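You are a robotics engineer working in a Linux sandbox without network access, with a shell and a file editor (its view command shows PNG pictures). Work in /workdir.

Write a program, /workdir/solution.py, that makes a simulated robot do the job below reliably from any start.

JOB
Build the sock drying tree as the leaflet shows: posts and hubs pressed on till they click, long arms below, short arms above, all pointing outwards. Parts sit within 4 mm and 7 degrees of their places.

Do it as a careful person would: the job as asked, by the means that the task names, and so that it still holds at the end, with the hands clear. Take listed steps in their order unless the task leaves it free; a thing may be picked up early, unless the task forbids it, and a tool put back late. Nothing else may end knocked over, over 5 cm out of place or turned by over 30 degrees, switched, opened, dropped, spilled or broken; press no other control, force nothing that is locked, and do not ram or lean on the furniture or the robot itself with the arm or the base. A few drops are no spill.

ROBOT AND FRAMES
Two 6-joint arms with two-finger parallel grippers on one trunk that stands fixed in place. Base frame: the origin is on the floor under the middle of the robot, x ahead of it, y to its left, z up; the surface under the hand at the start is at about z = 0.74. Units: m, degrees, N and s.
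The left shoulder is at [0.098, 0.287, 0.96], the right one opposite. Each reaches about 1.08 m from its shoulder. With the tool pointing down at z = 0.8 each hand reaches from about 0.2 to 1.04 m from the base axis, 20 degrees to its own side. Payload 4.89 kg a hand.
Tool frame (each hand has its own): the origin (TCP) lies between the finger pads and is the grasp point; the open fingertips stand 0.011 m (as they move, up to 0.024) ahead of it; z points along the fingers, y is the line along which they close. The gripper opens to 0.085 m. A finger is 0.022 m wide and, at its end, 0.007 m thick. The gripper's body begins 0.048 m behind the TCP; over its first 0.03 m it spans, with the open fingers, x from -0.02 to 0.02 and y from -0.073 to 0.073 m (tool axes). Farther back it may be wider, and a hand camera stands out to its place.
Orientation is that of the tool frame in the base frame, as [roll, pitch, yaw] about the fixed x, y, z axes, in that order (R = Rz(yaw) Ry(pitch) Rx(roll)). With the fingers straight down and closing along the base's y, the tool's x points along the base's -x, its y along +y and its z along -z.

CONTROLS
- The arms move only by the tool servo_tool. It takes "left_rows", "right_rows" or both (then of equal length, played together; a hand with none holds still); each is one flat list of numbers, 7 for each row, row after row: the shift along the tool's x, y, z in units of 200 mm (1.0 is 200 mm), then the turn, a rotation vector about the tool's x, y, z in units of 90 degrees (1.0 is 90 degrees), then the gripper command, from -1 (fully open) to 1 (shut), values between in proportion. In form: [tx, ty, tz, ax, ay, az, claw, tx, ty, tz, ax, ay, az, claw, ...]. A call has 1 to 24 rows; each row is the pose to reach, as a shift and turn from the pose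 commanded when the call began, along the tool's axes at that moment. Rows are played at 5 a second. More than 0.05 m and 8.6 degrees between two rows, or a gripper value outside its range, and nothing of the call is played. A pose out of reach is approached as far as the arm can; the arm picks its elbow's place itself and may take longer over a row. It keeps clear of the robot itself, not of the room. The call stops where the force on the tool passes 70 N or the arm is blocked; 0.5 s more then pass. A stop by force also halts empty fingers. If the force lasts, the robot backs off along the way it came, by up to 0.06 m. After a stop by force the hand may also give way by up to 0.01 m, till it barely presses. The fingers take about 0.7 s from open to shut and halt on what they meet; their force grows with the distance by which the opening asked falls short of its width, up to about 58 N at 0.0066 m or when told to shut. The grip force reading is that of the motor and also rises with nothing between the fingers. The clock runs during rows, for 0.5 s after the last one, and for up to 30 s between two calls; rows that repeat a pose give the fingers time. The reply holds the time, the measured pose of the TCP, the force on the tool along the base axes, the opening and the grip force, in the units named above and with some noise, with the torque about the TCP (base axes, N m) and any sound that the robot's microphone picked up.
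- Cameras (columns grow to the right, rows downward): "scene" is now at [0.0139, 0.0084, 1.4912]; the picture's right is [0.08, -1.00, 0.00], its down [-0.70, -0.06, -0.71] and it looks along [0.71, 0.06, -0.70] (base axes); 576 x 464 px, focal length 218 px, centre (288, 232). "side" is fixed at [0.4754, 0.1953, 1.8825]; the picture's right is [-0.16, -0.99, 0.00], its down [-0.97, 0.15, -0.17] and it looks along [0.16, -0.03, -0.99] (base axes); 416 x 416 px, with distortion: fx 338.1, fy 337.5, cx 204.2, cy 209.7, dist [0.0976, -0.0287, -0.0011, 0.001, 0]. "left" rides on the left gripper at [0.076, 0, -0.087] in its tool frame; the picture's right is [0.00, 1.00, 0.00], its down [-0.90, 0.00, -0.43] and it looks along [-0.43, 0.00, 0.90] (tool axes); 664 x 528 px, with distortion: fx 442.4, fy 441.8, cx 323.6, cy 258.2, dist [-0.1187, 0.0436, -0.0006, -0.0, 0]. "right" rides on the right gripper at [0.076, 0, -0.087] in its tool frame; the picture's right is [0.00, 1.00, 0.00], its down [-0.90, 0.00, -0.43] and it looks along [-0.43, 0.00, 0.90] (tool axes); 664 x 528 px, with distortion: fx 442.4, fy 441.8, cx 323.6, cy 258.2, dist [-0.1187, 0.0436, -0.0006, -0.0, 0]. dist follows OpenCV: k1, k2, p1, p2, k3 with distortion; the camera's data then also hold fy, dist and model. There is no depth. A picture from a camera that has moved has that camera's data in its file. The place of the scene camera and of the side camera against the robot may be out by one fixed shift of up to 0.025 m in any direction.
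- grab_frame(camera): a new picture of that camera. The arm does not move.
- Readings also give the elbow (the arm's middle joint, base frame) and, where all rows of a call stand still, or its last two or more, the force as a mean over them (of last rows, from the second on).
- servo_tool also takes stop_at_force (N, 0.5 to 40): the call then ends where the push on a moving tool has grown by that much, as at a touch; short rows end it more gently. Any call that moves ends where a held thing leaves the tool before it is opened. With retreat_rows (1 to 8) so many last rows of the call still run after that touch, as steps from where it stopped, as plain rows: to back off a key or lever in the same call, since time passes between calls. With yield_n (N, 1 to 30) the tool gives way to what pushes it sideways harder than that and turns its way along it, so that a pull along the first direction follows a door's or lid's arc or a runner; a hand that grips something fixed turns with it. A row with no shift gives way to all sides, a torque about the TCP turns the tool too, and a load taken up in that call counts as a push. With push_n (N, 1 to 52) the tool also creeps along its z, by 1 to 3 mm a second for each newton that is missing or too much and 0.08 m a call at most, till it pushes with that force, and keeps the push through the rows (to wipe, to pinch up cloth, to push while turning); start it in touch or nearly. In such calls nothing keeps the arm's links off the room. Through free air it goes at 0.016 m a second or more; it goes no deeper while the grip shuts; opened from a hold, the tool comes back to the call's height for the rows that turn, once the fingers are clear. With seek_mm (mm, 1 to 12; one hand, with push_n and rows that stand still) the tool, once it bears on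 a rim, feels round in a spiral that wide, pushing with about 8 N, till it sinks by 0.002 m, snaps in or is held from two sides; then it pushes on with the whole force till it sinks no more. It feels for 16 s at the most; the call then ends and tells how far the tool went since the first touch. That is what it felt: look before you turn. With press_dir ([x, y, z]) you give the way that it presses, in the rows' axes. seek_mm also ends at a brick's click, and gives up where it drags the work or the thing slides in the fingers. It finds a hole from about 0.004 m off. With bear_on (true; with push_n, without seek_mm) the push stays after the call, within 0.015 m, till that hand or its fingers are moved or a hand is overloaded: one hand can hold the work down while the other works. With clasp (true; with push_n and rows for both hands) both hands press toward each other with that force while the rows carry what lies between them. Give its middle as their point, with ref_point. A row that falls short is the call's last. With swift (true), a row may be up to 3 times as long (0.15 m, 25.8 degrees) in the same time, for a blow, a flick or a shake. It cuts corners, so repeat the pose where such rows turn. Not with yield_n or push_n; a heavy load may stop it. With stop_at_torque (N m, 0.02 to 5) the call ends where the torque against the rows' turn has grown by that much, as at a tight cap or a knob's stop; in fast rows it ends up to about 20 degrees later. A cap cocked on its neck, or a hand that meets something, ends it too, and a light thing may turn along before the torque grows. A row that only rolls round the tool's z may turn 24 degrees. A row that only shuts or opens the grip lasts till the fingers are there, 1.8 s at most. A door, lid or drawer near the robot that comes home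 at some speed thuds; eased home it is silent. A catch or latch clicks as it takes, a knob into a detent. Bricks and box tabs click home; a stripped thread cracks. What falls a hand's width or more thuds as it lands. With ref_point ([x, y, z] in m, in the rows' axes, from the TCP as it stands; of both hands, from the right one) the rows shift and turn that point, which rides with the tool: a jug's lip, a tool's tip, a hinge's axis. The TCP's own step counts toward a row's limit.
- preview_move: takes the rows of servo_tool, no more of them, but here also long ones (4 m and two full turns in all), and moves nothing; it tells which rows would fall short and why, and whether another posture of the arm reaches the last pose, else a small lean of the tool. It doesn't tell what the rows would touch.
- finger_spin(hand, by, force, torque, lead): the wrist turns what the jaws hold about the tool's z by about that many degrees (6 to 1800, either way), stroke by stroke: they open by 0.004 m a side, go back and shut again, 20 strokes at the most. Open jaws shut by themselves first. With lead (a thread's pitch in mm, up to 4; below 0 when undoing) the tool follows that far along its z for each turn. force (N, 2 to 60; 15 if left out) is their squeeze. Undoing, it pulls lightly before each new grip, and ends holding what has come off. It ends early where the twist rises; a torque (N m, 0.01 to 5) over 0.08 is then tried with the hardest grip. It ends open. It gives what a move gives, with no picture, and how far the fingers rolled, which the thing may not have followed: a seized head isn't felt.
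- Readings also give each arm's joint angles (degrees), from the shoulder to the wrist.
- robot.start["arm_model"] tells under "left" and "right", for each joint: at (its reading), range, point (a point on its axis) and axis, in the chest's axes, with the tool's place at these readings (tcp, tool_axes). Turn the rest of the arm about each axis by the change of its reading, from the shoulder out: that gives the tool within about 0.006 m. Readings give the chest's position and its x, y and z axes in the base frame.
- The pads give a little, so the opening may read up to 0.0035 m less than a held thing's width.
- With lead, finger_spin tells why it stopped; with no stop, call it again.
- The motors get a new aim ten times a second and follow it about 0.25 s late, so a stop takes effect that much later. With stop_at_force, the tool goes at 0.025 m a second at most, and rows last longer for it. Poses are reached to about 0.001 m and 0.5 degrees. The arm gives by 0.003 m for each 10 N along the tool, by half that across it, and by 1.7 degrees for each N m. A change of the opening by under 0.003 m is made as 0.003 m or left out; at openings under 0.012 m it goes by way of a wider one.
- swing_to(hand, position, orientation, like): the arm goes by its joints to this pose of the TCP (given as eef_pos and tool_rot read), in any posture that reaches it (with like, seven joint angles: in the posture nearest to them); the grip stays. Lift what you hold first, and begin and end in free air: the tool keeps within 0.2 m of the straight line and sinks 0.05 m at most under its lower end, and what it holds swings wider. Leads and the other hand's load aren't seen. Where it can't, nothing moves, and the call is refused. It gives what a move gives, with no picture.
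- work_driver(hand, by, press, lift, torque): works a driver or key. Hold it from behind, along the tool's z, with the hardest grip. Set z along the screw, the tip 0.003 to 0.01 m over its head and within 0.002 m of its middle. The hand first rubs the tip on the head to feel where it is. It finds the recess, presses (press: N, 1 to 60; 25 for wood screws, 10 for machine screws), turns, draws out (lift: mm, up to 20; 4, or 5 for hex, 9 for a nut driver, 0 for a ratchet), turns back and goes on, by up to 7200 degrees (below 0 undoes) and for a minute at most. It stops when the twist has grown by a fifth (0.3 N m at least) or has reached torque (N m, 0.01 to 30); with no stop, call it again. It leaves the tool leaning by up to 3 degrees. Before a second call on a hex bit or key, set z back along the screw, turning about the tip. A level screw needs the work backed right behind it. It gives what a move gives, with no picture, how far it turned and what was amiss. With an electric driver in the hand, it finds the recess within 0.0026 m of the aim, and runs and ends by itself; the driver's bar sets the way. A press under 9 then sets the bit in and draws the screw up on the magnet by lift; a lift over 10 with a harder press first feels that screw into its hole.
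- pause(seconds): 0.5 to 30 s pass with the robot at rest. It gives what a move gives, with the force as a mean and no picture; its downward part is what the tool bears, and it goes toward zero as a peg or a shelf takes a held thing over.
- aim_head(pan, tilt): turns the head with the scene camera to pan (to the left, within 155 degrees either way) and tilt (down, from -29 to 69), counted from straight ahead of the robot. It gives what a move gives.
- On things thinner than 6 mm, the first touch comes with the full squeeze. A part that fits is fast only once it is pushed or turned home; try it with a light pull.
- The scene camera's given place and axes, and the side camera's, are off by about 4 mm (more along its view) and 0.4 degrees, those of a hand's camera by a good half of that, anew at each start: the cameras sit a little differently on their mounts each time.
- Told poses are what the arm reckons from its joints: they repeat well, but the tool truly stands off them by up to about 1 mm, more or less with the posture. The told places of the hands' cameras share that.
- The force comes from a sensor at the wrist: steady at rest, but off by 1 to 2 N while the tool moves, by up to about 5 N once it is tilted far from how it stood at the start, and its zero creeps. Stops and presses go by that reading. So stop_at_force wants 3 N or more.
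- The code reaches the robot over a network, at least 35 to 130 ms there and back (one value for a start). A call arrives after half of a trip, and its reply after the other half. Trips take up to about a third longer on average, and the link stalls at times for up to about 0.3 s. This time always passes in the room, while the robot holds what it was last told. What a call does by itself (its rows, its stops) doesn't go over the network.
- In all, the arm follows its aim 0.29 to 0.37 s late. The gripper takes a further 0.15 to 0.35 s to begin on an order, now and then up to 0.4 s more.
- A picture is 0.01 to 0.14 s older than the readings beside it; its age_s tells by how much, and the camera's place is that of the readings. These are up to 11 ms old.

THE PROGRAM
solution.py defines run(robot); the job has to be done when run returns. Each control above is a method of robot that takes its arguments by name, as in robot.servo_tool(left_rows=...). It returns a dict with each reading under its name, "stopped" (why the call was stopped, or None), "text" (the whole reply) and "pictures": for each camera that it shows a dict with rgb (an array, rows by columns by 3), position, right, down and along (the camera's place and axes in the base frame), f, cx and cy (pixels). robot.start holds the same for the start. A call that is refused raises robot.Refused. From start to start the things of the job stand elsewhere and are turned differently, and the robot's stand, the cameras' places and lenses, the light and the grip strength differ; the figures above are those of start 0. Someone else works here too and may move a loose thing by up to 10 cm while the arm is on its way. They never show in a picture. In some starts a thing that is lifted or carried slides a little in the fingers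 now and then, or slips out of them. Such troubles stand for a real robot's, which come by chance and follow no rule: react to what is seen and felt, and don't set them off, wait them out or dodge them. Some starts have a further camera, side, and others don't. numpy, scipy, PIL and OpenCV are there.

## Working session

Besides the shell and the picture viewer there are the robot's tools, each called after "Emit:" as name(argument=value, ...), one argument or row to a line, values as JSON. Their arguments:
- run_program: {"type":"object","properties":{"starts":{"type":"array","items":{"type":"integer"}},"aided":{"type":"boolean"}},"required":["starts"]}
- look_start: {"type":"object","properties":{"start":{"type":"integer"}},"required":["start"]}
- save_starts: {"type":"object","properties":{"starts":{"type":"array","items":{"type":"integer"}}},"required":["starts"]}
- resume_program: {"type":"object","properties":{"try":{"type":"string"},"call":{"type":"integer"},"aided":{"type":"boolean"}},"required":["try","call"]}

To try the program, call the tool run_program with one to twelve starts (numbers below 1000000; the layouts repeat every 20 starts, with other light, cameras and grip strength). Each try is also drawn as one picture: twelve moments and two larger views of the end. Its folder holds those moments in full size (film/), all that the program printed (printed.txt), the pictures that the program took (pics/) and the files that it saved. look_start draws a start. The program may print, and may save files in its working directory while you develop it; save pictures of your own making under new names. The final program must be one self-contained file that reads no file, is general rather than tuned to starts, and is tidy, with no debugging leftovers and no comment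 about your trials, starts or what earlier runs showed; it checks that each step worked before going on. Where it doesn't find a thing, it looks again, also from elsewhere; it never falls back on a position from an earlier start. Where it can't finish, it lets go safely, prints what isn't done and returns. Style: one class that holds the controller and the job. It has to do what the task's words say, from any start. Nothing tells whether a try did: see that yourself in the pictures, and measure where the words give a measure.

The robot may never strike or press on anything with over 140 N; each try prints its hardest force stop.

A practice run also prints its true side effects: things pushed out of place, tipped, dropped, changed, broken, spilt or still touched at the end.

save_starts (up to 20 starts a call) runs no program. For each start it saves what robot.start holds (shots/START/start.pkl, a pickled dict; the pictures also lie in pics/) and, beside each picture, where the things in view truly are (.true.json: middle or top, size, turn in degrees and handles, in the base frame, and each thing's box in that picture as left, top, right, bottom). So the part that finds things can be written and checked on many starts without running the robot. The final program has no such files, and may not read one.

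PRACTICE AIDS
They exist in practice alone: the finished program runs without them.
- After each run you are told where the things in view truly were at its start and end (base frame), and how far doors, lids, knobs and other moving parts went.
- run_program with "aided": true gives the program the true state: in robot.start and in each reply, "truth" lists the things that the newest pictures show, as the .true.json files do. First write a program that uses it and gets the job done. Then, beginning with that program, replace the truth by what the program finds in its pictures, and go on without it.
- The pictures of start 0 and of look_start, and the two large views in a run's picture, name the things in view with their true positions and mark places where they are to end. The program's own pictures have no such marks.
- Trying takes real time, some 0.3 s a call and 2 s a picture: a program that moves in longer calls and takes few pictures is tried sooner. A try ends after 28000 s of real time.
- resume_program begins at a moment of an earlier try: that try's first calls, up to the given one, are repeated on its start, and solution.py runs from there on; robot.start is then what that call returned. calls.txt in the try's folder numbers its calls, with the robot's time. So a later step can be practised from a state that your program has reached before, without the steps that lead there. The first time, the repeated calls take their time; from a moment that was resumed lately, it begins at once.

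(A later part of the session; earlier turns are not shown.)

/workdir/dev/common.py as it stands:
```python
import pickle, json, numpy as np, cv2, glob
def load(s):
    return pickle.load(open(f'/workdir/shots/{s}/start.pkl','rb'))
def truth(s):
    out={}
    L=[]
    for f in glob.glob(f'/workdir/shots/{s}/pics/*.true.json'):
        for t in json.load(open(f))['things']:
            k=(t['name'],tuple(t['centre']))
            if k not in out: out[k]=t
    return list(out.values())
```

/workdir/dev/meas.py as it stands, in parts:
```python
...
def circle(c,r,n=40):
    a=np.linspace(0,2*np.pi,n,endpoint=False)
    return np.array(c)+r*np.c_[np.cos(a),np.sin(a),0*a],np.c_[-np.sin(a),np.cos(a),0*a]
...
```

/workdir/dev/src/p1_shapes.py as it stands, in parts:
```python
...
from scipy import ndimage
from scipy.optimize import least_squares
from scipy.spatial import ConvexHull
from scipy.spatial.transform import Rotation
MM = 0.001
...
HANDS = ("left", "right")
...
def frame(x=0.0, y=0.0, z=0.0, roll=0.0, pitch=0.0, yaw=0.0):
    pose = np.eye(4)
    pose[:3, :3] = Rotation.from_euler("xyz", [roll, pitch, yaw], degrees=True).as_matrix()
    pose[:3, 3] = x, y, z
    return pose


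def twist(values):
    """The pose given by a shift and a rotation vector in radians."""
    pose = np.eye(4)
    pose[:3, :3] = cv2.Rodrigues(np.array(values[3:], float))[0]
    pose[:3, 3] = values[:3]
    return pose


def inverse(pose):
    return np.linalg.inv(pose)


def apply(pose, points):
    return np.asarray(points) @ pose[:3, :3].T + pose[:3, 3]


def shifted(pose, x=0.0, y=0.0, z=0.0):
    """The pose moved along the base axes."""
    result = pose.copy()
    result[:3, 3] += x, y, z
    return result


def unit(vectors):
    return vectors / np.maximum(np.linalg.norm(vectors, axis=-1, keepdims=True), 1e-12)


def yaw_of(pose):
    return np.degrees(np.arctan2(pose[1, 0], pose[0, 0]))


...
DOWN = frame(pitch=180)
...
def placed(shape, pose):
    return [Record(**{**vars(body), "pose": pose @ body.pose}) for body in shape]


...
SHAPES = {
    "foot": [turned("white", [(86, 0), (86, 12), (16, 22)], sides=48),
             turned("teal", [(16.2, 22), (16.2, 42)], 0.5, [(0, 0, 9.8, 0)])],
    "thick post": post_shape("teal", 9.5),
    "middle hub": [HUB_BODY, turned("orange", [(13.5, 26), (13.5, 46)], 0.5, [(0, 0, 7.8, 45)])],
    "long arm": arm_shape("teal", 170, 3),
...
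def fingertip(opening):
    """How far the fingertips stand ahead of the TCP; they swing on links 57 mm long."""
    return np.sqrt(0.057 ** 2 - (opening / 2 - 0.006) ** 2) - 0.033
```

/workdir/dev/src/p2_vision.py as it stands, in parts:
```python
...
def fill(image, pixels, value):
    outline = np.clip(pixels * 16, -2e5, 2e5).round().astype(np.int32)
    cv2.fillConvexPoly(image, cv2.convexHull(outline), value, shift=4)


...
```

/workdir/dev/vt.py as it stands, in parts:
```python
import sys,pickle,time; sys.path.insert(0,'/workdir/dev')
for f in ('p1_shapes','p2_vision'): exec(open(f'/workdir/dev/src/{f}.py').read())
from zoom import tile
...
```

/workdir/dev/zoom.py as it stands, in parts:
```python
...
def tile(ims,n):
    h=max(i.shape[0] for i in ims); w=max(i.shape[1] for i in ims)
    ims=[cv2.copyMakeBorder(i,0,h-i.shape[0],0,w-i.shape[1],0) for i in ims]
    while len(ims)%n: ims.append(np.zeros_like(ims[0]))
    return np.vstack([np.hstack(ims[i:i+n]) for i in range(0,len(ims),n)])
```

```bash
cd /workdir; cat dev/layouts.txt | head -80; ls shots/0 shots/0/pics; cat dev/zoom.py; cat dev/e5.py
```

```text
START 0 ['scene', 'right', 'left', 'side'] [0.659, 0.4511, 0.9921] [-179.9, -0.1, 180.0] [0.6224, -0.1449, 1.0751] [-180.0, 0.0, 180.0] [4.8, 44.6] [-0.0, -0.0001, 0.9599]
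    knob hub [0.879, -0.3, 0.766] [0.083, 0.083, 0.052] -56.0 0 [0.74, 0.792] []
    long arm [0.707, 0.323, 0.757] [0.175, 0.02, 0.034] -2.0 0 [0.74, 0.774] []
    long arm [0.594, 0.128, 0.757] [0.175, 0.02, 0.034] -69.0 0 [0.74, 0.774] []
    long arm [0.61, 0.479, 0.757] [0.175, 0.02, 0.034] 84.0 0 [0.74, 0.774] []
    long arm [0.818, 0.51, 0.757] [0.175, 0.02, 0.034] -44.0 0 [0.74, 0.774] []
    middle hub [0.895, -0.005, 0.763] [0.059, 0.059, 0.046] -176.0 0 [0.74, 0.786] []
    post holder [0.906, 0.268, 0.752] [0.12, 0.05, 0.024] -122.0 0 [0.74, 0.764] []
    round foot [0.752, 0.089, 0.761] [0.172, 0.168, 0.042] 3.0 0 [0.74, 0.782] []
    short arm [0.726, -0.175, 0.757] [0.124, 0.02, 0.034] -81.0 0 [0.74, 0.774] []
    short arm [0.89, -0.141, 0.757] [0.124, 0.02, 0.034] -59.0 0 [0.74, 0.774] []
    short arm [0.634, -0.233, 0.757] [0.124, 0.02, 0.034] 109.0 0 [0.74, 0.774] []
    short arm [0.802, -0.418, 0.757] [0.124, 0.02, 0.034] -8.0 0 [0.74, 0.774] []
    thick post [0.923, 0.295, 0.79] [0.019, 0.019, 0.1] -122.0 0 [0.74, 0.84] []
    thin post [0.888, 0.241, 0.79] [0.021, 0.021, 0.1] -167.0 0 [0.74, 0.84] []
START 1 ['scene', 'right', 'left', 'side'] [0.552, 0.3823, 0.9947] [180.0, 0.0, 179.9] [0.6763, -0.1779, 1.0205] [-180.0, 0.0, 179.9] [5.7, 49.6] [-0.0, -0.0001, 0.9599]
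    knob hub [0.887, -0.304, 0.766] [0.083, 0.083, 0.052] -89.0 0 [0.74, 0.792] []
    leaflet [0.966, 0.04, 0.873] [0.42, 0.193, 0.265] -92.0 0 [0.74, 1.005] []
    long arm [0.564, 0.335, 0.757] [0.175, 0.02, 0.034] 0.0 0 [0.74, 0.774] []
    long arm [0.536, 0.277, 0.757] [0.175, 0.02, 0.034] 167.0 0 [0.74, 0.774] []
    long arm [0.599, 0.493, 0.757] [0.175, 0.02, 0.034] 8.0 0 [0.74, 0.774] []
    long arm [0.6, 0.376, 0.757] [0.175, 0.02, 0.034] -4.0 0 [0.74, 0.774] []
    middle hub [0.49, -0.077, 0.763] [0.059, 0.059, 0.046] 95.0 0 [0.74, 0.786] []
    post holder [0.809, 0.294, 0.752] [0.12, 0.05, 0.024] -102.0 0 [0.74, 0.764] []
    round foot [0.608, 0.14, 0.761] [0.172, 0.168, 0.042] -2.0 0 [0.74, 0.782] []
    short arm [0.661, -0.023, 0.757] [0.124, 0.02, 0.034] 44.0 0 [0.74, 0.774] []
    short arm [0.622, -0.33, 0.757] [0.124, 0.02, 0.034] -158.0 0 [0.74, 0.774] []
    short arm [0.501, -0.203, 0.757] [0.124, 0.02, 0.034] 134.0 0 [0.74, 0.774] []
    short arm [0.728, -0.198, 0.757] [0.124, 0.02, 0.034] -153.0 0 [0.74, 0.774] []
    thick post [0.816, 0.325, 0.79] [0.019, 0.019, 0.1] -102.0 0 [0.74, 0.84] []
    thin post [0.802, 0.262, 0.79] [0.021, 0.021, 0.1] -147.0 0 [0.74, 0.84] []
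START 2 ['scene', 'right', 'left', 'side'] [0.677, 0.2908, 0.9955] [180.0, 0.0, -180.0] [0.5014, -0.2503, 1.082] [179.9, 0.0, 180.0] [0.1, 51.4] [-0.0, -0.0, 0.9599]
    knob hub [0.711, -0.439, 0.766] [0.083, 0.083, 0.052] -139.0 0 [0.74, 0.792] []
    leaflet [0.961, -0.005, 0.873] [0.42, 0.193, 0.265] -90.0 0 [0.74, 1.005] []
    long arm [0.599, 0.454, 0.757] [0.175, 0.02, 0.034] 31.0 0 [0.74, 0.774] []
    long arm [0.757, 0.081, 0.757] [0.175, 0.02, 0.034] -19.0 0 [0.74, 0.774] []
    long arm [0.49, 0.263, 0.757] [0.175, 0.02, 0.034] -23.0 0 [0.74, 0.774] []
    long arm [0.546, 0.138, 0.757] [0.175, 0.02, 0.034] 28.0 0 [0.74, 0.774] []
    middle hub [0.561, -0.078, 0.763] [0.059, 0.059, 0.046] 1.0 0 [0.74, 0.786] []
    post holder [0.717, 0.232, 0.752] [0.12, 0.05, 0.024] -111.0 0 [0.74, 0.764] []
    round foot [0.726, -0.083, 0.761] [0.172, 0.168, 0.042] -104.0 0 [0.74, 0.782] []
    short arm [0.448, -0.352, 0.757] [0.124, 0.02, 0.034] 44.0 0 [0.74, 0.774] []
    short arm [0.472, -0.21, 0.757] [0.124, 0.02, 0.034] 123.0 0 [0.74, 0.774] []
    short arm [0.715, -0.272, 0.757] [0.124, 0.02, 0.034] 140.0 0 [0.74, 0.774] []
    short arm [0.481, -0.448, 0.757] [0.124, 0.02, 0.034] -172.0 0 [0.74, 0.774] []
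    thick post [0.729, 0.262, 0.79] [0.019, 0.019, 0.1] -111.0 0 [0.74, 0.84] []
    thin post [0.706, 0.202, 0.79] [0.021, 0.021, 0.1] -156.0 0 [0.74, 0.84] []
START 3 ['scene', 'right', 'left', 'side'] [0.675, 0.2885, 1.0013] [-180.0, 0.1, -180.0] [0.5308, -0.1794, 1.0901] [180.0, 0.0, 180.0] [4.8, 50.1] [-0.0, -0.0, 0.9601]
    knob hub [0.679, -0.359, 0.766] [0.083, 0.083, 0.052] -81.0 0 [0.74, 0.792] []
    leaflet [0.944, 0.05, 0.873] [0.42, 0.193, 0.265] -90.0 0 [0.74, 1.005] []
    long arm [0.468, -0.002, 0.757] [0.175, 0.02, 0.034] -78.0 0 [0.74, 0.774] []
    long arm [0.452, 0.213, 0.757] [0.175, 0.02, 0.034] -68.0 0 [0.74, 0.774] []
    long arm [0.492, 0.436, 0.757] [0.175, 0.02, 0.034] 19.0 0 [0.74, 0.774] []
    long arm [0.575, 0.536, 0.757] [0.175, 0.02, 0.034] -157.0 0 [0.74, 0.774] []
    middle hub [0.658, -0.202, 0.763] [0.059, 0.059, 0.046] 168.0 0 [0.74, 0.786] []
    post holder [0.821, 0.344, 0.752] [0.12, 0.05, 0.024] -56.0 0 [0.74, 0.764] []
    round foot [0.657, 0.114, 0.761] [0.172, 0.168, 0.042] -152.0 0 [0.74, 0.782] []
    short arm [0.462, -0.195, 0.757] [0.124, 0.02, 0.034] -27.0 0 [0.74, 0.774] []
    short arm [0.452, -0.39, 0.757] [0.124, 0.02, 0.034] -72.0 0 [0.74, 0.774] []
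    short arm [0.704, -0.106, 0.757] [0.124, 0.02, 0.034] -16.0 0 [0.74, 0.774] []
    short arm [0.479, -0.131, 0.757] [0.124, 0.02, 0.034] 1.0 0 [0.74, 0.774] []
    thick post [0.803, 0.371, 0.79] [0.019, 0.019, 0.1] -56.0 0 [0.74, 0.84] []
    thin post [0.839, 0.318, 0.79] [0.021, 0.021, 0.1] -101.0 0 [0.74, 0.84] []
START 4 ['scene', 'right', 'left', 'side'] [0.5835, 0.4083, 1.0304] [180.0, 0.0, 180.0] [0.6081, -0.1177, 1.0172] [-180.0, 0.0, 180.0] [6.2, 50.5] [-0.0001, 0.0, 0.9598]
    knob hub [0.626, -0.25, 0.766] [0.083, 0.083, 0.052] 10.0 0 [0.74, 0.792] []
    leaflet [0.942, 0.029, 0.873] [0.42, 0.193, 0.265] -86.0 0 [0.74, 1.005] []
    long arm [0.579, 0.371, 0.757] [0.175, 0.02, 0.034] 9.0 0 [0.74, 0.774] []
    long arm [0.477, 0.308, 0.757] [0.175, 0.02, 0.034] 176.0 0 [0.74, 0.774] []
    long arm [0.459, 0.426, 0.757] [0.175, 0.02, 0.034] 1.0 0 [0.74, 0.774] []
    long arm [0.547, 0.525, 0.757] [0.175, 0.02, 0.034] 147.0 0 [0.74, 0.774] []
    middle hub [0.631, -0.146, 0.763] [0.059, 0.059, 0.046] -28.0 0 [0.74, 0.786] []
    post holder [0.722, 0.427, 0.752] [0.12, 0.05, 0.024] -99.0 0 [0.74, 0.764] []
    round foot [0.697, 0.182, 0.761] [0.172, 0.168, 0.042] -101.0 0 [0.74, 0.782] []
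    short arm [0.655, 0.017, 0.757] [0.124, 0.02, 0.034] -5.0 0 [0.74, 0.774] []
    short arm [0.51, -0.374, 0.757] [0.124, 0.02, 0.034] 91.0 0 [0.74, 0.774] []
    short arm [0.489, -0.001, 0.757] [0.124, 0.02, 0.034] 86.0 0 [0.74, 0.774] []
    short arm [0.453, -0.297, 0.757] [0.124, 0.02, 0.034] 111.0 0 [0.74, 0.774] []
    thick post [0.727, 0.459, 0.79] [0.019, 0.019, 0.1] -99.0 0 [0.74, 0.84] []
    thin post [0.717, 0.395, 0.79] [0.021, 0.021, 0.1] -144.0 0 [0.74, 0.84] []
START 5 ['scene', 'right', 'left', 'side'] [0.5644, 0.3058, 1.0194] [-180.0, 0.0, 180.0] [0.5496, -0.1096, 1.0466] [-180.0, 0.0, -180.0] [2.1, 45.9] [0.0001, 0.0001, 0.9599]
shots/0:
pics
start.pkl

shots/0/pics:
000_left.json
000_left.png
000_left.true.json
000_right.json
000_right.png
000_right.true.json
000_scene.json
000_scene.png
000_scene.true.json
000_side.json
000_side.png
000_side.true.json
import cv2,numpy as np,sys
def crop(path,x0,y0,x1,y1,k):
    im=cv2.imread(path)[y0:y1,x0:x1]
    return cv2.resize(im,None,fx=k,fy=k,interpolation=cv2.INTER_CUBIC)
def tile(ims,n):
    h=max(i.shape[0] for i in ims); w=max(i.shape[1] for i in ims)
    ims=[cv2.copyMakeBorder(i,0,h-i.shape[0],0,w-i.shape[1],0) for i in ims]
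    while len(ims)%n: ims.append(np.zeros_like(ims[0]))
    return np.vstack([np.hstack(ims[i:i+n]) for i in range(0,len(ims),n)])
def show(b,h,tag):
    r=b.last
    print(tag,r[h+'_eef_pos'],r[h+'_tool_rot'],'F',r[h+'_ft_force'],'T',r[h+'_torque'],'w',r[h+'_width'],r.get('heard'))
def G(w): return 1-2*w/0.085
def run(robot):
    b=B(robot)
    def go(h,p,yaw,g=None,**kw): b.move(h,p,Rz(yaw)@DOWN,g,**kw)
    def mount(h):
        p=robot.grab_frame(camera=h)['pictures'][h]; R=rpy(b.last[h+'_tool_rot'])
        print('mount',(R.T@(p['position']-b.last[h+'_eef_pos'])).round(4),(R.T@p['along']).round(4),(R.T@p['right']).round(4))
    h='left'; mount(h)
    print(robot.preview_move(right_rows=[-1.0,2.0,0.2,0,0,0,-1]))
    go(h,[0.823,0.215,0.9],0,G(0.06)); mount(h); go(h,[0.823,0.215,0.779],0); mount(h); go(h,[0.823,0.215,0.779],0,1); show(b,h,'shut')
    go(h,[0.823,0.215,0.83],0,hold=3); show(b,h,'lift'); mount(h); b.shot(h,'foot_held')
    go(h,[0.70,0.12,0.83],45,hold=3); show(b,h,'over'); mount(h)
    go(h,[0.70,0.12,0.785],45); go(h,[0.70,0.12,0.77],45,step=0.003,stop_at_force=6); show(b,h,'down'); b.move(h,g=G(0.06)); go(h,[0.7,0.12,0.95],45)
    go('left',[0.45,0.15,1.0],0,-1); mount(h)
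    b.move('right',[0.45,-0.3,1.05],Rz(80)@Ry(-65)@DOWN); b.shot('right','grip1'); show(b,'right','r'); print(b.last['right_joint angles'])
    go('left',[0.45,0.15,1.0],90); b.shot('right','grip2')
    robot.aim_head(pan=0,tilt=45); b.shot('scene','sc')
```

View /workdir/start0/pics/000_scene.png

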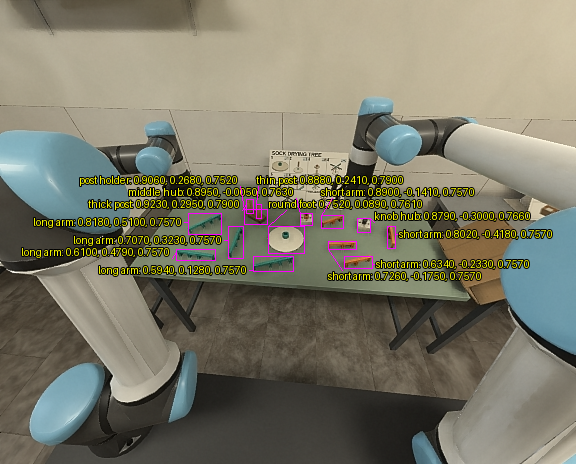

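View /workdir/start0/pics/000_side.png

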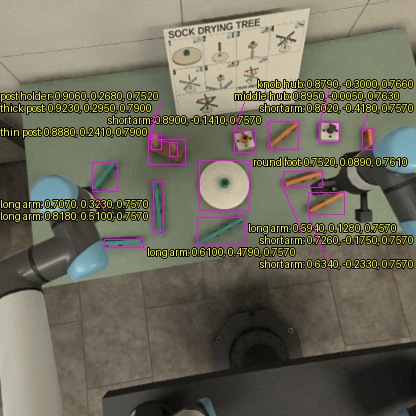

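```bash
cd /workdir; cat > dev/lay.py <<'E'
exec(open('/workdir/dev/vt.py').read())
import glob,json
from common import *
NAME={'round foot':'foot','post holder':'holder'}
def true_pose(t):
    k=NAME.get(t['name'],t['name']); c=t['centre']; yaw=t.get('turn',t.get('yaw_deg',t.get('turn_deg')))
    if k in('knob hub','thin post'): yaw+=45
    p=frame(c[0],c[1],c[2]-t['size'][2]/2,yaw=yaw)
    if k=='long arm': p=p@frame(-0.08275)
    if k=='short arm': p=p@frame(-0.05775)
    return k,p
if __name__=='__main__':
    print(truth(1)[0])
E
python dev/lay.py; cat shots/1/pics/000_side.true.json | head -c 1500; python -c "
import pickle;s=pickle.load(open('/workdir/shots/1/start.pkl','rb'));print(s.keys());print(s['arm_model']);print({k:(v if k!='rgb' else v.shape) for k,v in s['pictures']['left'].items()})"
```

```text
{'name': 'round foot', 'centre': [0.608, 0.14, 0.761], 'size': [0.172, 0.168, 0.042], 'yaw': -2.0, 'tilt': 0, 'foot_top_z': [0.74, 0.782], 'box': [152, 209, 196, 253]}
{"time_s": 0.0, "things": [{"name": "round foot", "centre": [0.608, 0.14, 0.761], "size": [0.172, 0.168, 0.042], "yaw": -2.0, "tilt": 0, "foot_top_z": [0.74, 0.782], "box": [152, 209, 196, 253]}, {"name": "long arm", "centre": [0.564, 0.335, 0.757], "size": [0.175, 0.02, 0.034], "yaw": 0.0, "tilt": 0, "foot_top_z": [0.74, 0.774], "box": [127, 258, 163, 294]}, {"name": "long arm", "centre": [0.536, 0.277, 0.757], "size": [0.175, 0.02, 0.034], "yaw": 167.0, "tilt": 0, "foot_top_z": [0.74, 0.774], "box": [148, 249, 176, 291]}, {"name": "long arm", "centre": [0.599, 0.493, 0.757], "size": [0.175, 0.02, 0.034], "yaw": 8.0, "tilt": 0, "foot_top_z": [0.74, 0.774]}, {"name": "long arm", "centre": [0.6, 0.376, 0.757], "size": [0.175, 0.02, 0.034], "yaw": -4.0, "tilt": 0, "foot_top_z": [0.74, 0.774], "box":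 [113, 259, 147, 297]}, {"name": "short arm", "centre": [0.661, -0.023, 0.757], "size": [0.124, 0.02, 0.034], "yaw": 44.0, "tilt": 0, "foot_top_z": [0.74, 0.774], "box": [177, 189, 209, 195]}, {"name": "short arm", "centre": [0.622, -0.33, 0.757], "size": [0.124, 0.02, 0.034], "yaw": -158.0, "tilt": 0, "foot_top_z": [0.74, 0.774], "box": [237, 137, 269, 154]}, {"name": "short arm", "centre": [0.501, -0.203, 0.757], "size": [0.124, 0.02, 0.034], "yaw": 134.0, "tilt": 0, "foot_top_z": [0.74, 0.774], "box": [251, 170, 257, 202]}, {"name": "short arm", "centre": [0.728, -0.198, 0.757], "size": [0.124, 0.02, 0.034], "yaw": -153.0, "tilt": 0, "foot_top_z": [0.74, 0.774], "box": [196, 143, dict_keys(['stopped', 'text', 'time', 'left_eef_pos', 'left_tool_rot', 'left_ft_force', 'left_torque', 'left_width', 'left_grip_force', 'left_joint angles', 'left_elbow', 'right_eef_pos', 'right_tool_rot', 'right_ft_force', 'right_torque', 'right_width', 'right_grip_force', 'right_joint angles', 'right_elbow', 'chest position', 'chest axes', 'head pan, tilt', 'pictures', 'arm_model'])
{'left': {'at': [-11.37, 1.6, 0.0, 110.62, 112.27, 90.0, -11.44], 'range': [[-170.0, 170.0], [-95.0, 112.0], [0.0, 0.0], [2.0, 164.0], [-66.0, 273.0], [-170.0, 170.0], [-175.0, 175.0]], 'point': [[0.06, 0.42, 0.0], [0.0872, 0.2847, 0.0], [0.0872, 0.2847, 0.0], [0.073, 0.4155, 0.4248], [0.4288, 0.487, 0.2766], [0.4538, 0.3625, 0.2766], [0.5519, 0.3822, 0.1766]], 'axis': [[0.0, 0.0, -1.0], [-0.1971, 0.9804, 0.0], [0.0, 0.0, 0.0], [-0.1971, 0.9804, 0.0], [0.1971, -0.9804, 0.0], [0.9804, 0.1971, 0.0007], [-0.0007, -0.0002, 1.0]], 'slides': [False, False, False, False, False, False, False], 'tcp': [0.552, 0.3822, 0.0346], 'tool_axes': [[-1.0, 0.0013, -0.0007], [0.0013, 1.0, 0.0002], [0.0007, 0.0002, -1.0]]}, 'right':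 {'at': [9.81, 23.06, 0.0, 80.02, 103.11, 90.04, 9.86], 'range': [[-170.0, 170.0], [-95.0, 112.0], [0.0, 0.0], [2.0, 164.0], [-66.0, 273.0], [-170.0, 170.0], [-175.0, 175.0]], 'point': [[0.06, -0.42, 0.0], [0.0365, -0.284, 0.0], [0.0365, -0.284, 0.0], [0.2228, -0.3848, 0.3911], [0.5991, -0.3197, 0.3024], [0.5774, -0.1946, 0.3024], [0.676, -0.1776, 0.2024]], 'axis': [[0.0, 0.0, 1.0], [-0.1703, 0.9854, 0.0], [0.0, 0.0, 0.0], [-0.1703, 0.9854, 0.0], [0.1703, -0.9854, 0.0], [-0.9854, -0.1703, -0.0005], [0.0006, -0.0006, -1.0]], 'slides': [False, False, False, False, False, False, False], 'tcp': [0.6761, -0.1777, 0.0604], 'tool_axes': [[-1.0, 0.0009, -0.0006], [0.0009, 1.0, -0.0006], [0.0006, -0.0006, -1.0]]}}
{'position': array([0.4762, 0.3825, 1.0819]), 'right': array([1.8e-03, 1.0e+00, 6.0e-04]), 'down': array([ 0.9027, -0.0018,  0.4303]), 'along': array([ 4.303e-01, -2.000e-04, -9.027e-01]), 'f': 442.4, 'cx': 323.6, 'cy': 258.2, 'fy': 441.8, 'dist': array([-0.1187,  0.0436, -0.0006, -0.    ,  0.    ]), 'model': 'radial', 'age_s': 0.077, 'rgb': (528, 664, 3)}
```

```bash
cd /workdir; python - <<'E'
import sys; sys.path.insert(0,'dev')
from common import *; from zoom import *
ims=[cv2.resize(load(s)['pictures']['scene']['rgb'][100:340,60:520,::-1],None,fx=0.85,fy=0.85,interpolation=cv2.INTER_AREA) for s in range(20)]
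cv2.imwrite('view/a.png',tile(ims,4))
E
```

```text
(no output)
```

View /workdir/view/a.png

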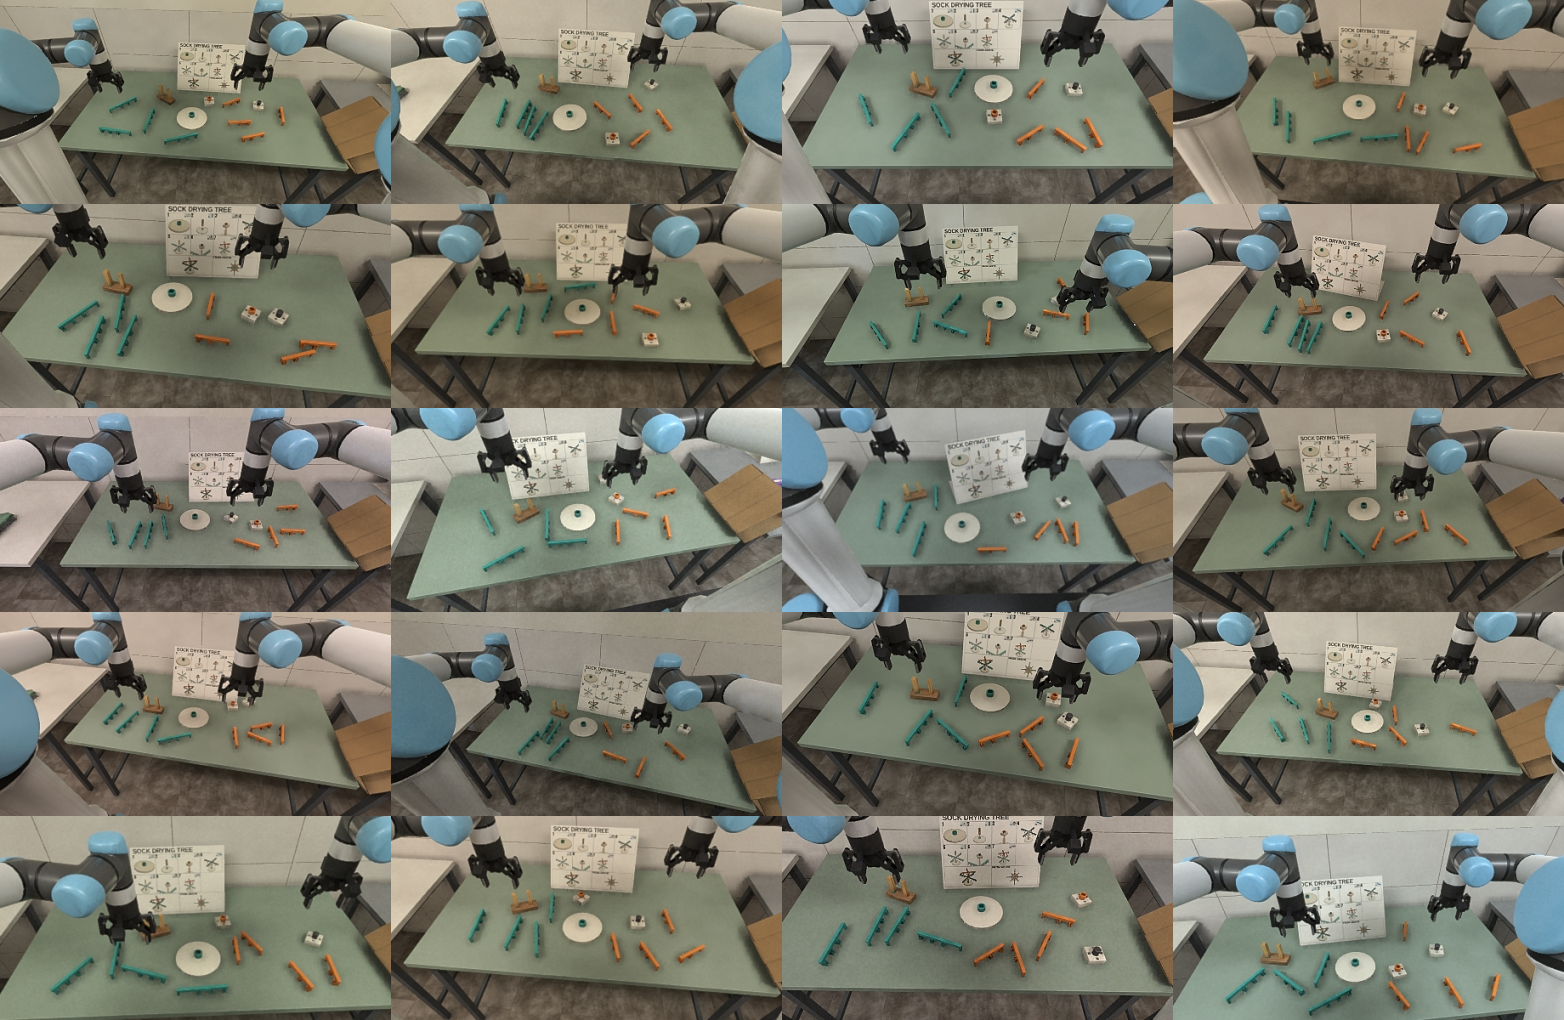

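```bash
cd /workdir; cat > dev/src/p3_space.py <<'E'


# ---------------------------------------------------------------------------------------------
# Reach and clearance
# ---------------------------------------------------------------------------------------------

SIDES = {"left": 1, "right": -1}
ARM_BASES = {hand: np.array([0.06, 0.42 * side, 0.96]) for hand, side in SIDES.items()}
UPPER_ARM, FOREARM = 0.425, 0.392
MAP_CELL, MAP_CORNER, MAP_SIZE = 0.005, np.array([0.2, -0.9]), (220, 360)


def arm_posture(hand, tools):
    """For each tool pose: balls that cover wrist and forearm, and the room left to the joints' limits."""
    side, base = SIDES[hand], ARM_BASES[hand]
    wrist = tools[:, :3, 3] - 0.242 * tools[:, :3, 2]
    x, y, _ = (wrist - base).T
    heading = np.arctan2(y, x) + side * np.arcsin(0.134 / np.maximum(np.hypot(x, y), 0.14))
    across = np.stack([-np.sin(heading), np.cos(heading), np.zeros(len(tools))], 1)
    link = unit(np.cross(tools[:, :3, 2], across))
    bend = wrist - 0.1 * link
    forearm_end = bend + side * 0.134 * across
    span = np.linalg.norm(forearm_end - base, axis=1, keepdims=True)
    outwards = (forearm_end - base) / span
    share = np.minimum((span ** 2 + UPPER_ARM ** 2 - FOREARM ** 2) / (2 * span), UPPER_ARM)
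    elbow = base + share * outwards + np.sqrt(UPPER_ARM ** 2 - share ** 2) * np.cross(outwards, across)
    centres = [wrist, bend, (bend + forearm_end) / 2, forearm_end]
    centres += [forearm_end + k * (elbow - forearm_end) for k in (0.2, 0.4, 0.6, 0.8)]
    balls = np.dstack([np.stack(centres, 1), np.tile([0.06] * 4 + [0.05] * 4, (len(tools), 1))])
    roll = np.arccos(np.clip((tools[:, :3, 1] * np.cross(link, tools[:, :3, 2])).sum(1), -1, 1))
    lean = np.abs((tools[:, :3, 2] * across).sum(1))
    return balls, np.min([0.808 - span[:, 0], span[:, 0] - 0.22, (np.radians(172) - roll) / 10, (0.9 - lean) / 5], 0)


def hand_balls(opening):
    """Balls (x, y, z, radius) that cover the gripper and its camera, in the tool frame."""
    gap, tip = opening / 2 / MM, fingertip(opening) / MM
    finger = [(x, gap + 3.5, tip - 4.5, 4.5) for x in (-7, 0, 7)]
    finger += [(x, gap + 7, tip - z, 8) for x in (-4, 4) for z in (17, 30)]
    finger += [(0, gap + 16, tip - 47, 18), (0, 42 + gap / 4, -65, 22), (0, 20, -70, 23)]
    trunk = [(0, 0, z, 40) for z in (-105, -145, -185)] + [(-35, 0, -106, 26), (52, 0, -108, 20), (85, 0, -100, 22)]
    return MM * np.array([(x, side * y, z, r) for x, y, z, r in finger for side in (-1, 1)] + trunk)


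@lru_cache(maxsize=None)
def part_balls(kind):
    points = np.concatenate([body.edges[:, 0] for body in SHAPES[kind]])
    _, chosen = np.unique((points / (16 * MM if kind == "foot" else 8 * MM)).round(), axis=0, return_index=True)
    return np.column_stack([points[chosen], np.full(len(chosen), 2 * MM)])


def carried(balls, poses):
    """The balls at each of the poses."""
    result = np.tile(balls, (len(poses), 1, 1))
    result[..., :3] = balls[:, :3] @ poses[:, :3, :3].transpose(0, 2, 1) + poses[:, None, :3, 3]
    return result


def gaps(balls, bodies, horizon=0.04):
    """The distance from each ball to the nearest body, up to the horizon."""
    result = np.full(balls.shape[:-1], horizon)
    if not bodies:
        return result
    points, radii = balls[..., :3].reshape(-1, 3), balls[..., 3].ravel()
    poses, halves = np.array([body.pose for body in bodies]), np.array([body.half for body in bodies])
    middles = np.einsum("bij,bj->bi", poses[:, :3, :3], [body.middle for body in bodies]) + poses[:, :3, 3]
    ball, body = np.nonzero(cdist(points, middles) - np.linalg.norm(halves, axis=1) < radii[:, None] + horizon)
    local = np.abs(np.einsum("nj,nji->ni", points[ball] - middles[body], poses[body, :3, :3]))
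    is_round = np.array([body.is_round for body in bodies])[body]
    local[is_round, :2] = np.linalg.norm(local[is_round, :2], axis=1, keepdims=True) * [1, 0]
    beyond = local - halves[body]
    depth = np.linalg.norm(np.maximum(beyond, 0), axis=1) + np.minimum(beyond.max(axis=1), 0)
    np.minimum.at(result.reshape(-1), ball, depth - radii[ball])
    return result


def map_points(height):
    cells = np.moveaxis(np.indices(MAP_SIZE), 0, -1) * MAP_CELL + MAP_CORNER
    return np.dstack([cells, np.full(MAP_SIZE, height)])


def map_value(grid, points):
    cells = (np.asarray(points)[..., :2] - MAP_CORNER) / MAP_CELL
    return ndimage.map_coordinates(grid, np.moveaxis(cells, -1, 0), order=1, mode="nearest")


def border_distance(region):
    """The distance of each map cell to the region's border, negative outside it."""
    return (ndimage.distance_transform_edt(region) - ndimage.distance_transform_edt(~region)) * MAP_CELL


def course_of(hand, tool):
    """Place, lean and roll of the tool, such that straight steps between two courses suit the wrist."""
    axis = np.cross([0, 0, -1], tool[:3, 2])
    lean = unit(axis) * np.arctan2(np.linalg.norm(axis), -tool[2, 2])
    x, y, _ = tool[:3, 3] - 0.242 * tool[:3, 2] - ARM_BASES[hand]
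    heading = np.arctan2(y, x) + SIDES[hand] * np.arcsin(0.134 / max(np.hypot(x, y), 0.14))
    roll = np.radians(yaw_of(inverse(twist([0, 0, 0, *lean])) @ tool @ DOWN))
    return np.array([*tool[:3, 3], *lean[:2], heading + (roll - heading + np.pi) % (2 * np.pi) - np.pi])


def tools_on(courses):
    zeros = np.zeros((len(courses), 1))
    lean = Rotation.from_rotvec(np.hstack([courses[:, 3:5], zeros]))
    roll = Rotation.from_rotvec(np.hstack([zeros, zeros, courses[:, 5:]]))
    tools = np.tile(np.eye(4), (len(courses), 1, 1))
    tools[:, :3, :3], tools[:, :3, 3] = (lean * roll).as_matrix() @ DOWN[:3, :3], courses[:, :3]
    return tools


def row_count(start, end):
    """How many rows at full speed lie between two courses."""
    step = end - start
    return max(np.linalg.norm(step[:3]) / 0.045, np.degrees(np.linalg.norm(step[3:5]) + abs(step[5])) / 8)
E
sed -i 's/^from scipy.optimize import least_squares/from scipy.optimize import linear_sum_assignment/; s/^from scipy.spatial import ConvexHull/from scipy.spatial import ConvexHull\nfrom scipy.spatial.distance import cdist/' dev/src/p1_shapes.py
sed -i "s/for f in ('p1_shapes','p2_vision')/for f in ('p1_shapes','p2_vision','p3_space')/" dev/vt.py
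cat > dev/k1.py <<'E'
exec(open('/workdir/dev/lay.py').read().split("if __name__")[0])
for s in (0,5,11):
    st=load(s)
    for h in HANDS:
        T=frame(*st[h+'_eef_pos'],*st[h+'_tool_rot']); b,sl=arm_posture(h,T[None])
        el=b[0,3,:3]+(b[0,4,:3]-b[0,3,:3])/0.2
        print(h,st['arm_model'][h]['point'][0],b[0,3,:3],np.array(st['arm_model'][h]['point'][4])+[0,0,.96],el,st[h+'_elbow'],sl, np.abs(tools_on(course_of(h,T)[None])[0]-T).max())
# reach of every part with a vertical tool
for s in range(20):
    out=[]
    for t in truth(s):
        k,p=true_pose(t)
        if k in('leaflet','holder') or k not in SHAPES: continue
        g={'long arm':frame(.032,0,.035),'short arm':frame(.032,0,.035),'foot':frame(z=.05),'thick post':frame(z=.087),'thin post':frame(z=.087)}.get(k,frame(z=.028))
        T=p@g; T=shifted(frame(*T[:3,3])@DOWN,z=0.06)
        sl=[]
        for h in HANDS:
            b,_=arm_posture(h,T[None]); sl.append(0.808-np.linalg.norm(b[0,3,:3]-ARM_BASES[h]))
        if max(sl)<0.03: out.append((k,T[:2,3].round(2),round(yaw_of(p)),round(max(sl),3)))
    print(s,len(truth(s)),out)
E
python dev/k1.py
```

```text
left [0.06, 0.42, 0.0] [0.5265 0.553  1.2343] [0.5282 0.5463 1.2342] [0.1724 0.452  1.3686] [0.1742, 0.445, 1.3691] [0.1798] 2.516983813754571e-16
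right [0.06, -0.42, 0.0] [ 0.557  -0.2988  1.3171] [ 0.5552 -0.2918  1.3172] [ 0.1792 -0.3909  1.3669] [0.177, -0.384, 1.3671] [0.18] 1.2246467991473535e-16
left [0.06, 0.42, 0.0] [0.4592 0.4358 1.2614] [0.4595 0.429  1.2615] [0.0872 0.4211 1.3841] [0.0881, 0.4139, 1.3841] [0.18] 1.2246467991473535e-16
right [0.06, -0.42, 0.0] [ 0.4987 -0.2689  1.2886] [ 0.4965 -0.2622  1.2885] [ 0.1376 -0.3933  1.377 ] [0.1351, -0.387, 1.3769] [0.18] 3.2162452993532727e-16
left [0.06, 0.42, 0.0] [0.4583 0.4123 1.2711] [0.4583 0.4055 1.2711] [0.0831 0.4196 1.3844] [0.083, 0.4129, 1.384] [0.18] 1.2246467991473532e-16
right [0.06, -0.42, 0.0] [ 0.4484 -0.3505  1.2456] [ 0.4472 -0.3436  1.2456] [ 0.0874 -0.4151  1.3841] [0.0859, -0.408, 1.3841] [0.18] 3.2162452993532727e-16Traceback (most recent call last):
  File "/workdir/dev/k1.py", line 12, in <module>
    k,p=true_pose(t)
        ~~~~~~~~~^^^
  File "<string>", line 7, in true_pose
TypeError: unsupported operand type(s) for +=: 'NoneType' and 'int'
```

```bash
cd /workdir; sed -i "s/yaw=t.get('turn',t.get('yaw_deg',t.get('turn_deg')))/yaw=t['yaw']/" dev/lay.py; python dev/k1.py | tail -20; python - <<'E'
exec(open('/workdir/dev/lay.py').read().split("if __name__")[0])
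ims=[]
def px(p): p=np.asarray(p); return np.stack([(0.65-p[...,1])*300,(1.15-p[...,0])*300],-1)
for s in range(20):
    im=np.full((250,390,3),(110,140,110),np.uint8)
    for h in HANDS:
        cv2.circle(im,tuple(px(ARM_BASES[h]).astype(int)),int(.777*300),(60,60,60),1)
    for t in truth(s):
        k,p=true_pose(t)
        if k=='leaflet': sh=[box('white',(-210,210),(-96,96),(0,1))]
        elif k in SHAPES: sh=SHAPES[k]
        else: continue
        for b in placed(sh,p): fill(im,px(apply(b.pose,b.corners)),dict(teal=(160,160,0),orange=(0,128,255),wood=(80,130,190) if k=='holder' else (0,0,200),white=(255,255,255),black=(0,0,0))[b.paint])
        if 'arm' in k: cv2.circle(im,tuple(px(p[:3,3]).astype(int)),2,(0,0,0),-1)
    cv2.putText(im,str(s),(5,20),0,.6,(0,0,0)); ims.append(cv2.copyMakeBorder(im,1,1,1,1,0))
cv2.imwrite('view/a.png',tile(ims,4))
E
```

```text
left [0.06, 0.42, 0.0] [0.4592 0.4358 1.2614] [0.4595 0.429  1.2615] [0.0872 0.4211 1.3841] [0.0881, 0.4139, 1.3841] [0.18] 1.2246467991473535e-16
right [0.06, -0.42, 0.0] [ 0.4987 -0.2689  1.2886] [ 0.4965 -0.2622  1.2885] [ 0.1376 -0.3933  1.377 ] [0.1351, -0.387, 1.3769] [0.18] 3.2162452993532727e-16
left [0.06, 0.42, 0.0] [0.4583 0.4123 1.2711] [0.4583 0.4055 1.2711] [0.0831 0.4196 1.3844] [0.083, 0.4129, 1.384] [0.18] 1.2246467991473532e-16
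right [0.06, -0.42, 0.0] [ 0.4484 -0.3505  1.2456] [ 0.4472 -0.3436  1.2456] [ 0.0874 -0.4151  1.3841] [0.0859, -0.408, 1.3841] [0.18] 3.2162452993532727e-16
0 14 [('thick post', array([0.92, 0.3 ]), -122, np.float64(0.028)), ('middle hub', array([ 0.9, -0. ]), -176, np.float64(-0.022))]
1 15 []
2 15 []
3 15 []
4 15 []
5 14 [('long arm', array([0.92, 0.12]), -75, np.float64(0.003)), ('thin post', array([0.92, 0.28]), -83, np.float64(0.024))]
6 13 []
7 14 []
8 13 [('thick post', array([0.92, 0.24]), -106, np.float64(0.018)), ('thin post', array([0.91, 0.18]), -106, np.float64(0.021))]
9 14 []
10 15 []
11 14 []
12 14 [('middle hub', array([ 0.92, -0.05]), 8, np.float64(-0.03)), ('knob hub', array([ 0.98, -0.14]), 144, np.float64(-0.048))]
13 14 [('middle hub', array([ 0.86, -0.04]), 3, np.float64(0.025))]
14 14 []
15 14 [('middle hub', array([0.89, 0.01]), -16, np.float64(-0.013))]Traceback (most recent call last):
  File "/workdir/dev/k1.py", line 12, in <module>
    k,p=true_pose(t)
        ~~~~~~~~~^^^
  File "<string>", line 6, in true_pose
KeyError: 'yaw'
Traceback (most recent call last):
  File "<stdin>", line 9, in <module>
  File "<string>", line 6, in true_pose
KeyError: 'yaw'
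```

View /workdir/view/a.png

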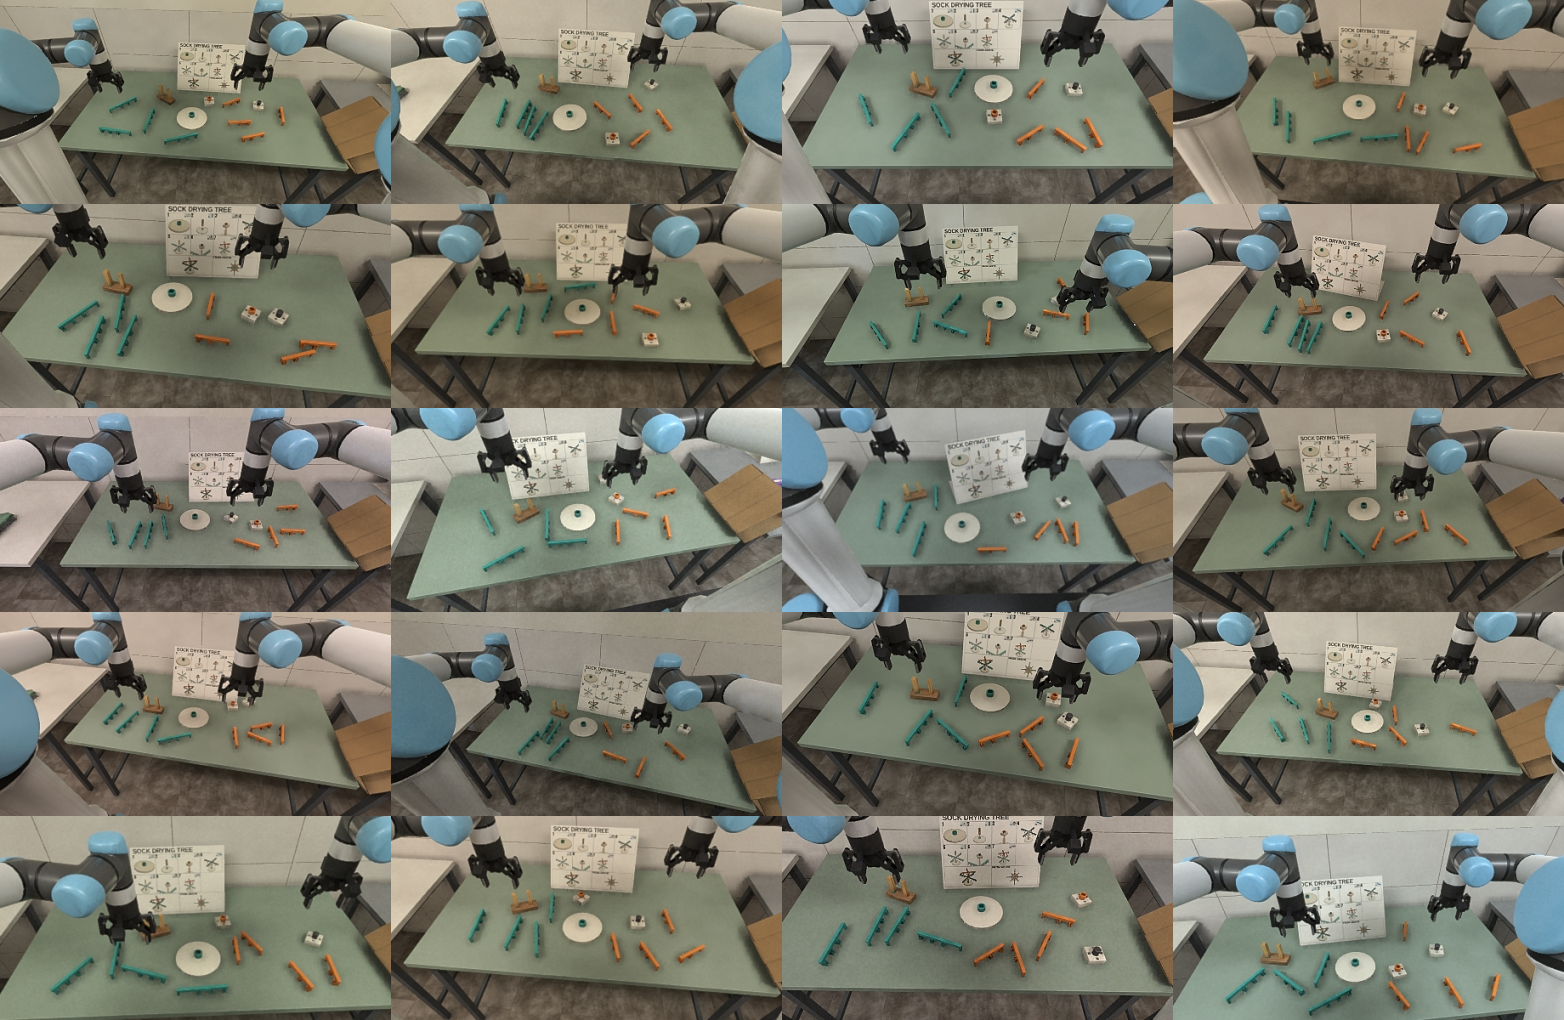

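```bash
cd /workdir; sed -i "s/yaw=t\['yaw'\]/yaw=t.get('yaw',0)/" dev/lay.py; python dev/k1.py | tail -4; python - <<'E'
exec(open('/workdir/dev/lay.py').read().split("if __name__")[0])
ims=[]
def px(p): p=np.asarray(p); return np.stack([(0.65-p[...,1])*300,(1.15-p[...,0])*300],-1)
for s in range(20):
    im=np.full((250,390,3),(110,140,110),np.uint8)
    for h in HANDS:
        cv2.circle(im,tuple(px(ARM_BASES[h]).astype(int)),int(.777*300),(60,60,60),1)
    for t in truth(s):
        if 'yaw' not in t: print(s,t)
        k,p=true_pose(t)
        if k=='leaflet': sh=[box('white',(-210,210),(-96,96),(0,1))]
        elif k in SHAPES: sh=SHAPES[k]
        else: continue
        for b in placed(sh,p): fill(im,px(apply(b.pose,b.corners)),dict(teal=(160,160,0),orange=(0,128,255),wood=(80,130,190) if k=='holder' else (0,0,200),white=(255,255,255),black=(0,0,0))[b.paint])
        if 'arm' in k: cv2.circle(im,tuple(px(p[:3,3]).astype(int)),2,(0,0,0),-1)
    cv2.putText(im,str(s),(5,20),0,.6,(0,0,0)); ims.append(cv2.copyMakeBorder(im,1,1,1,1,0))
cv2.imwrite('view/lay.png',tile(ims,4))
E
```

```text
12 14 [('middle hub', array([ 0.92, -0.05]), 8, np.float64(-0.03)), ('knob hub', array([ 0.98, -0.14]), 144, np.float64(-0.048))]
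13 14 [('middle hub', array([ 0.86, -0.04]), 3, np.float64(0.025))]
14 14 []
15 14 [('middle hub', array([0.89, 0.01]), -16, np.float64(-0.013))]
16 {'name': 'brown carton back wall', 'centre': [0.601, -0.791, 0.865], 'moves': 'turns', 'axis': [-1.0, 0.0, 0.0], 'pivot': [0.601, -0.871, 0.947], 'now': 90.0, 'shut_open': [90.0, 0.0], 'box': [212, -3, 235, 6]}Traceback (most recent call last):
  File "/workdir/dev/k1.py", line 12, in <module>
    k,p=true_pose(t)
        ~~~~~~~~~^^^
  File "<string>", line 8, in true_pose
KeyError: 'size'
Traceback (most recent call last):
  File "<stdin>", line 10, in <module>
  File "<string>", line 8, in true_pose
KeyError: 'size'
```

```bash
cd /workdir; sed -i "s/    return list(out.values())/    return [t for t in out.values() if 'size' in t]/" dev/common.py; python dev/k1.py | tail -4; cat > dev/draw.py <<'E'
exec(open('/workdir/dev/lay.py').read().split("if __name__")[0])
ims=[]
def px(p): p=np.asarray(p); return np.stack([(0.65-p[...,1])*300,(1.15-p[...,0])*300],-1)
for s in range(20):
    im=np.full((250,390,3),(110,140,110),np.uint8)
    for h in HANDS:
        cv2.circle(im,tuple(px(ARM_BASES[h]).astype(int)),int(.777*300),(60,60,60),1)
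    for t in truth(s):
        k,p=true_pose(t)
        if k=='leaflet': sh=[box('white',(-210,210),(-96,96),(0,1))]
        elif k in SHAPES: sh=SHAPES[k]
        else: print(s,t); continue
        for b in placed(sh,p): fill(im,px(apply(b.pose,b.corners)),dict(teal=(160,160,0),orange=(0,128,255),wood=(80,130,190) if k=='holder' else (0,0,200),white=(255,255,255),black=(0,0,0))[b.paint])
        if 'arm' in k: cv2.circle(im,tuple(px(p[:3,3]).astype(int)),2,(0,0,0),-1)
    cv2.putText(im,str(s),(5,20),0,.6,(0,0,0)); ims.append(cv2.copyMakeBorder(im,1,1,1,1,0))
cv2.imwrite('view/lay.png',tile(ims,4))
E
python dev/draw.py
```

```text
16 14 []
17 14 [('middle hub', array([0.88, 0.1 ]), 51, np.float64(0.027))]
18 15 []
19 15 []
```

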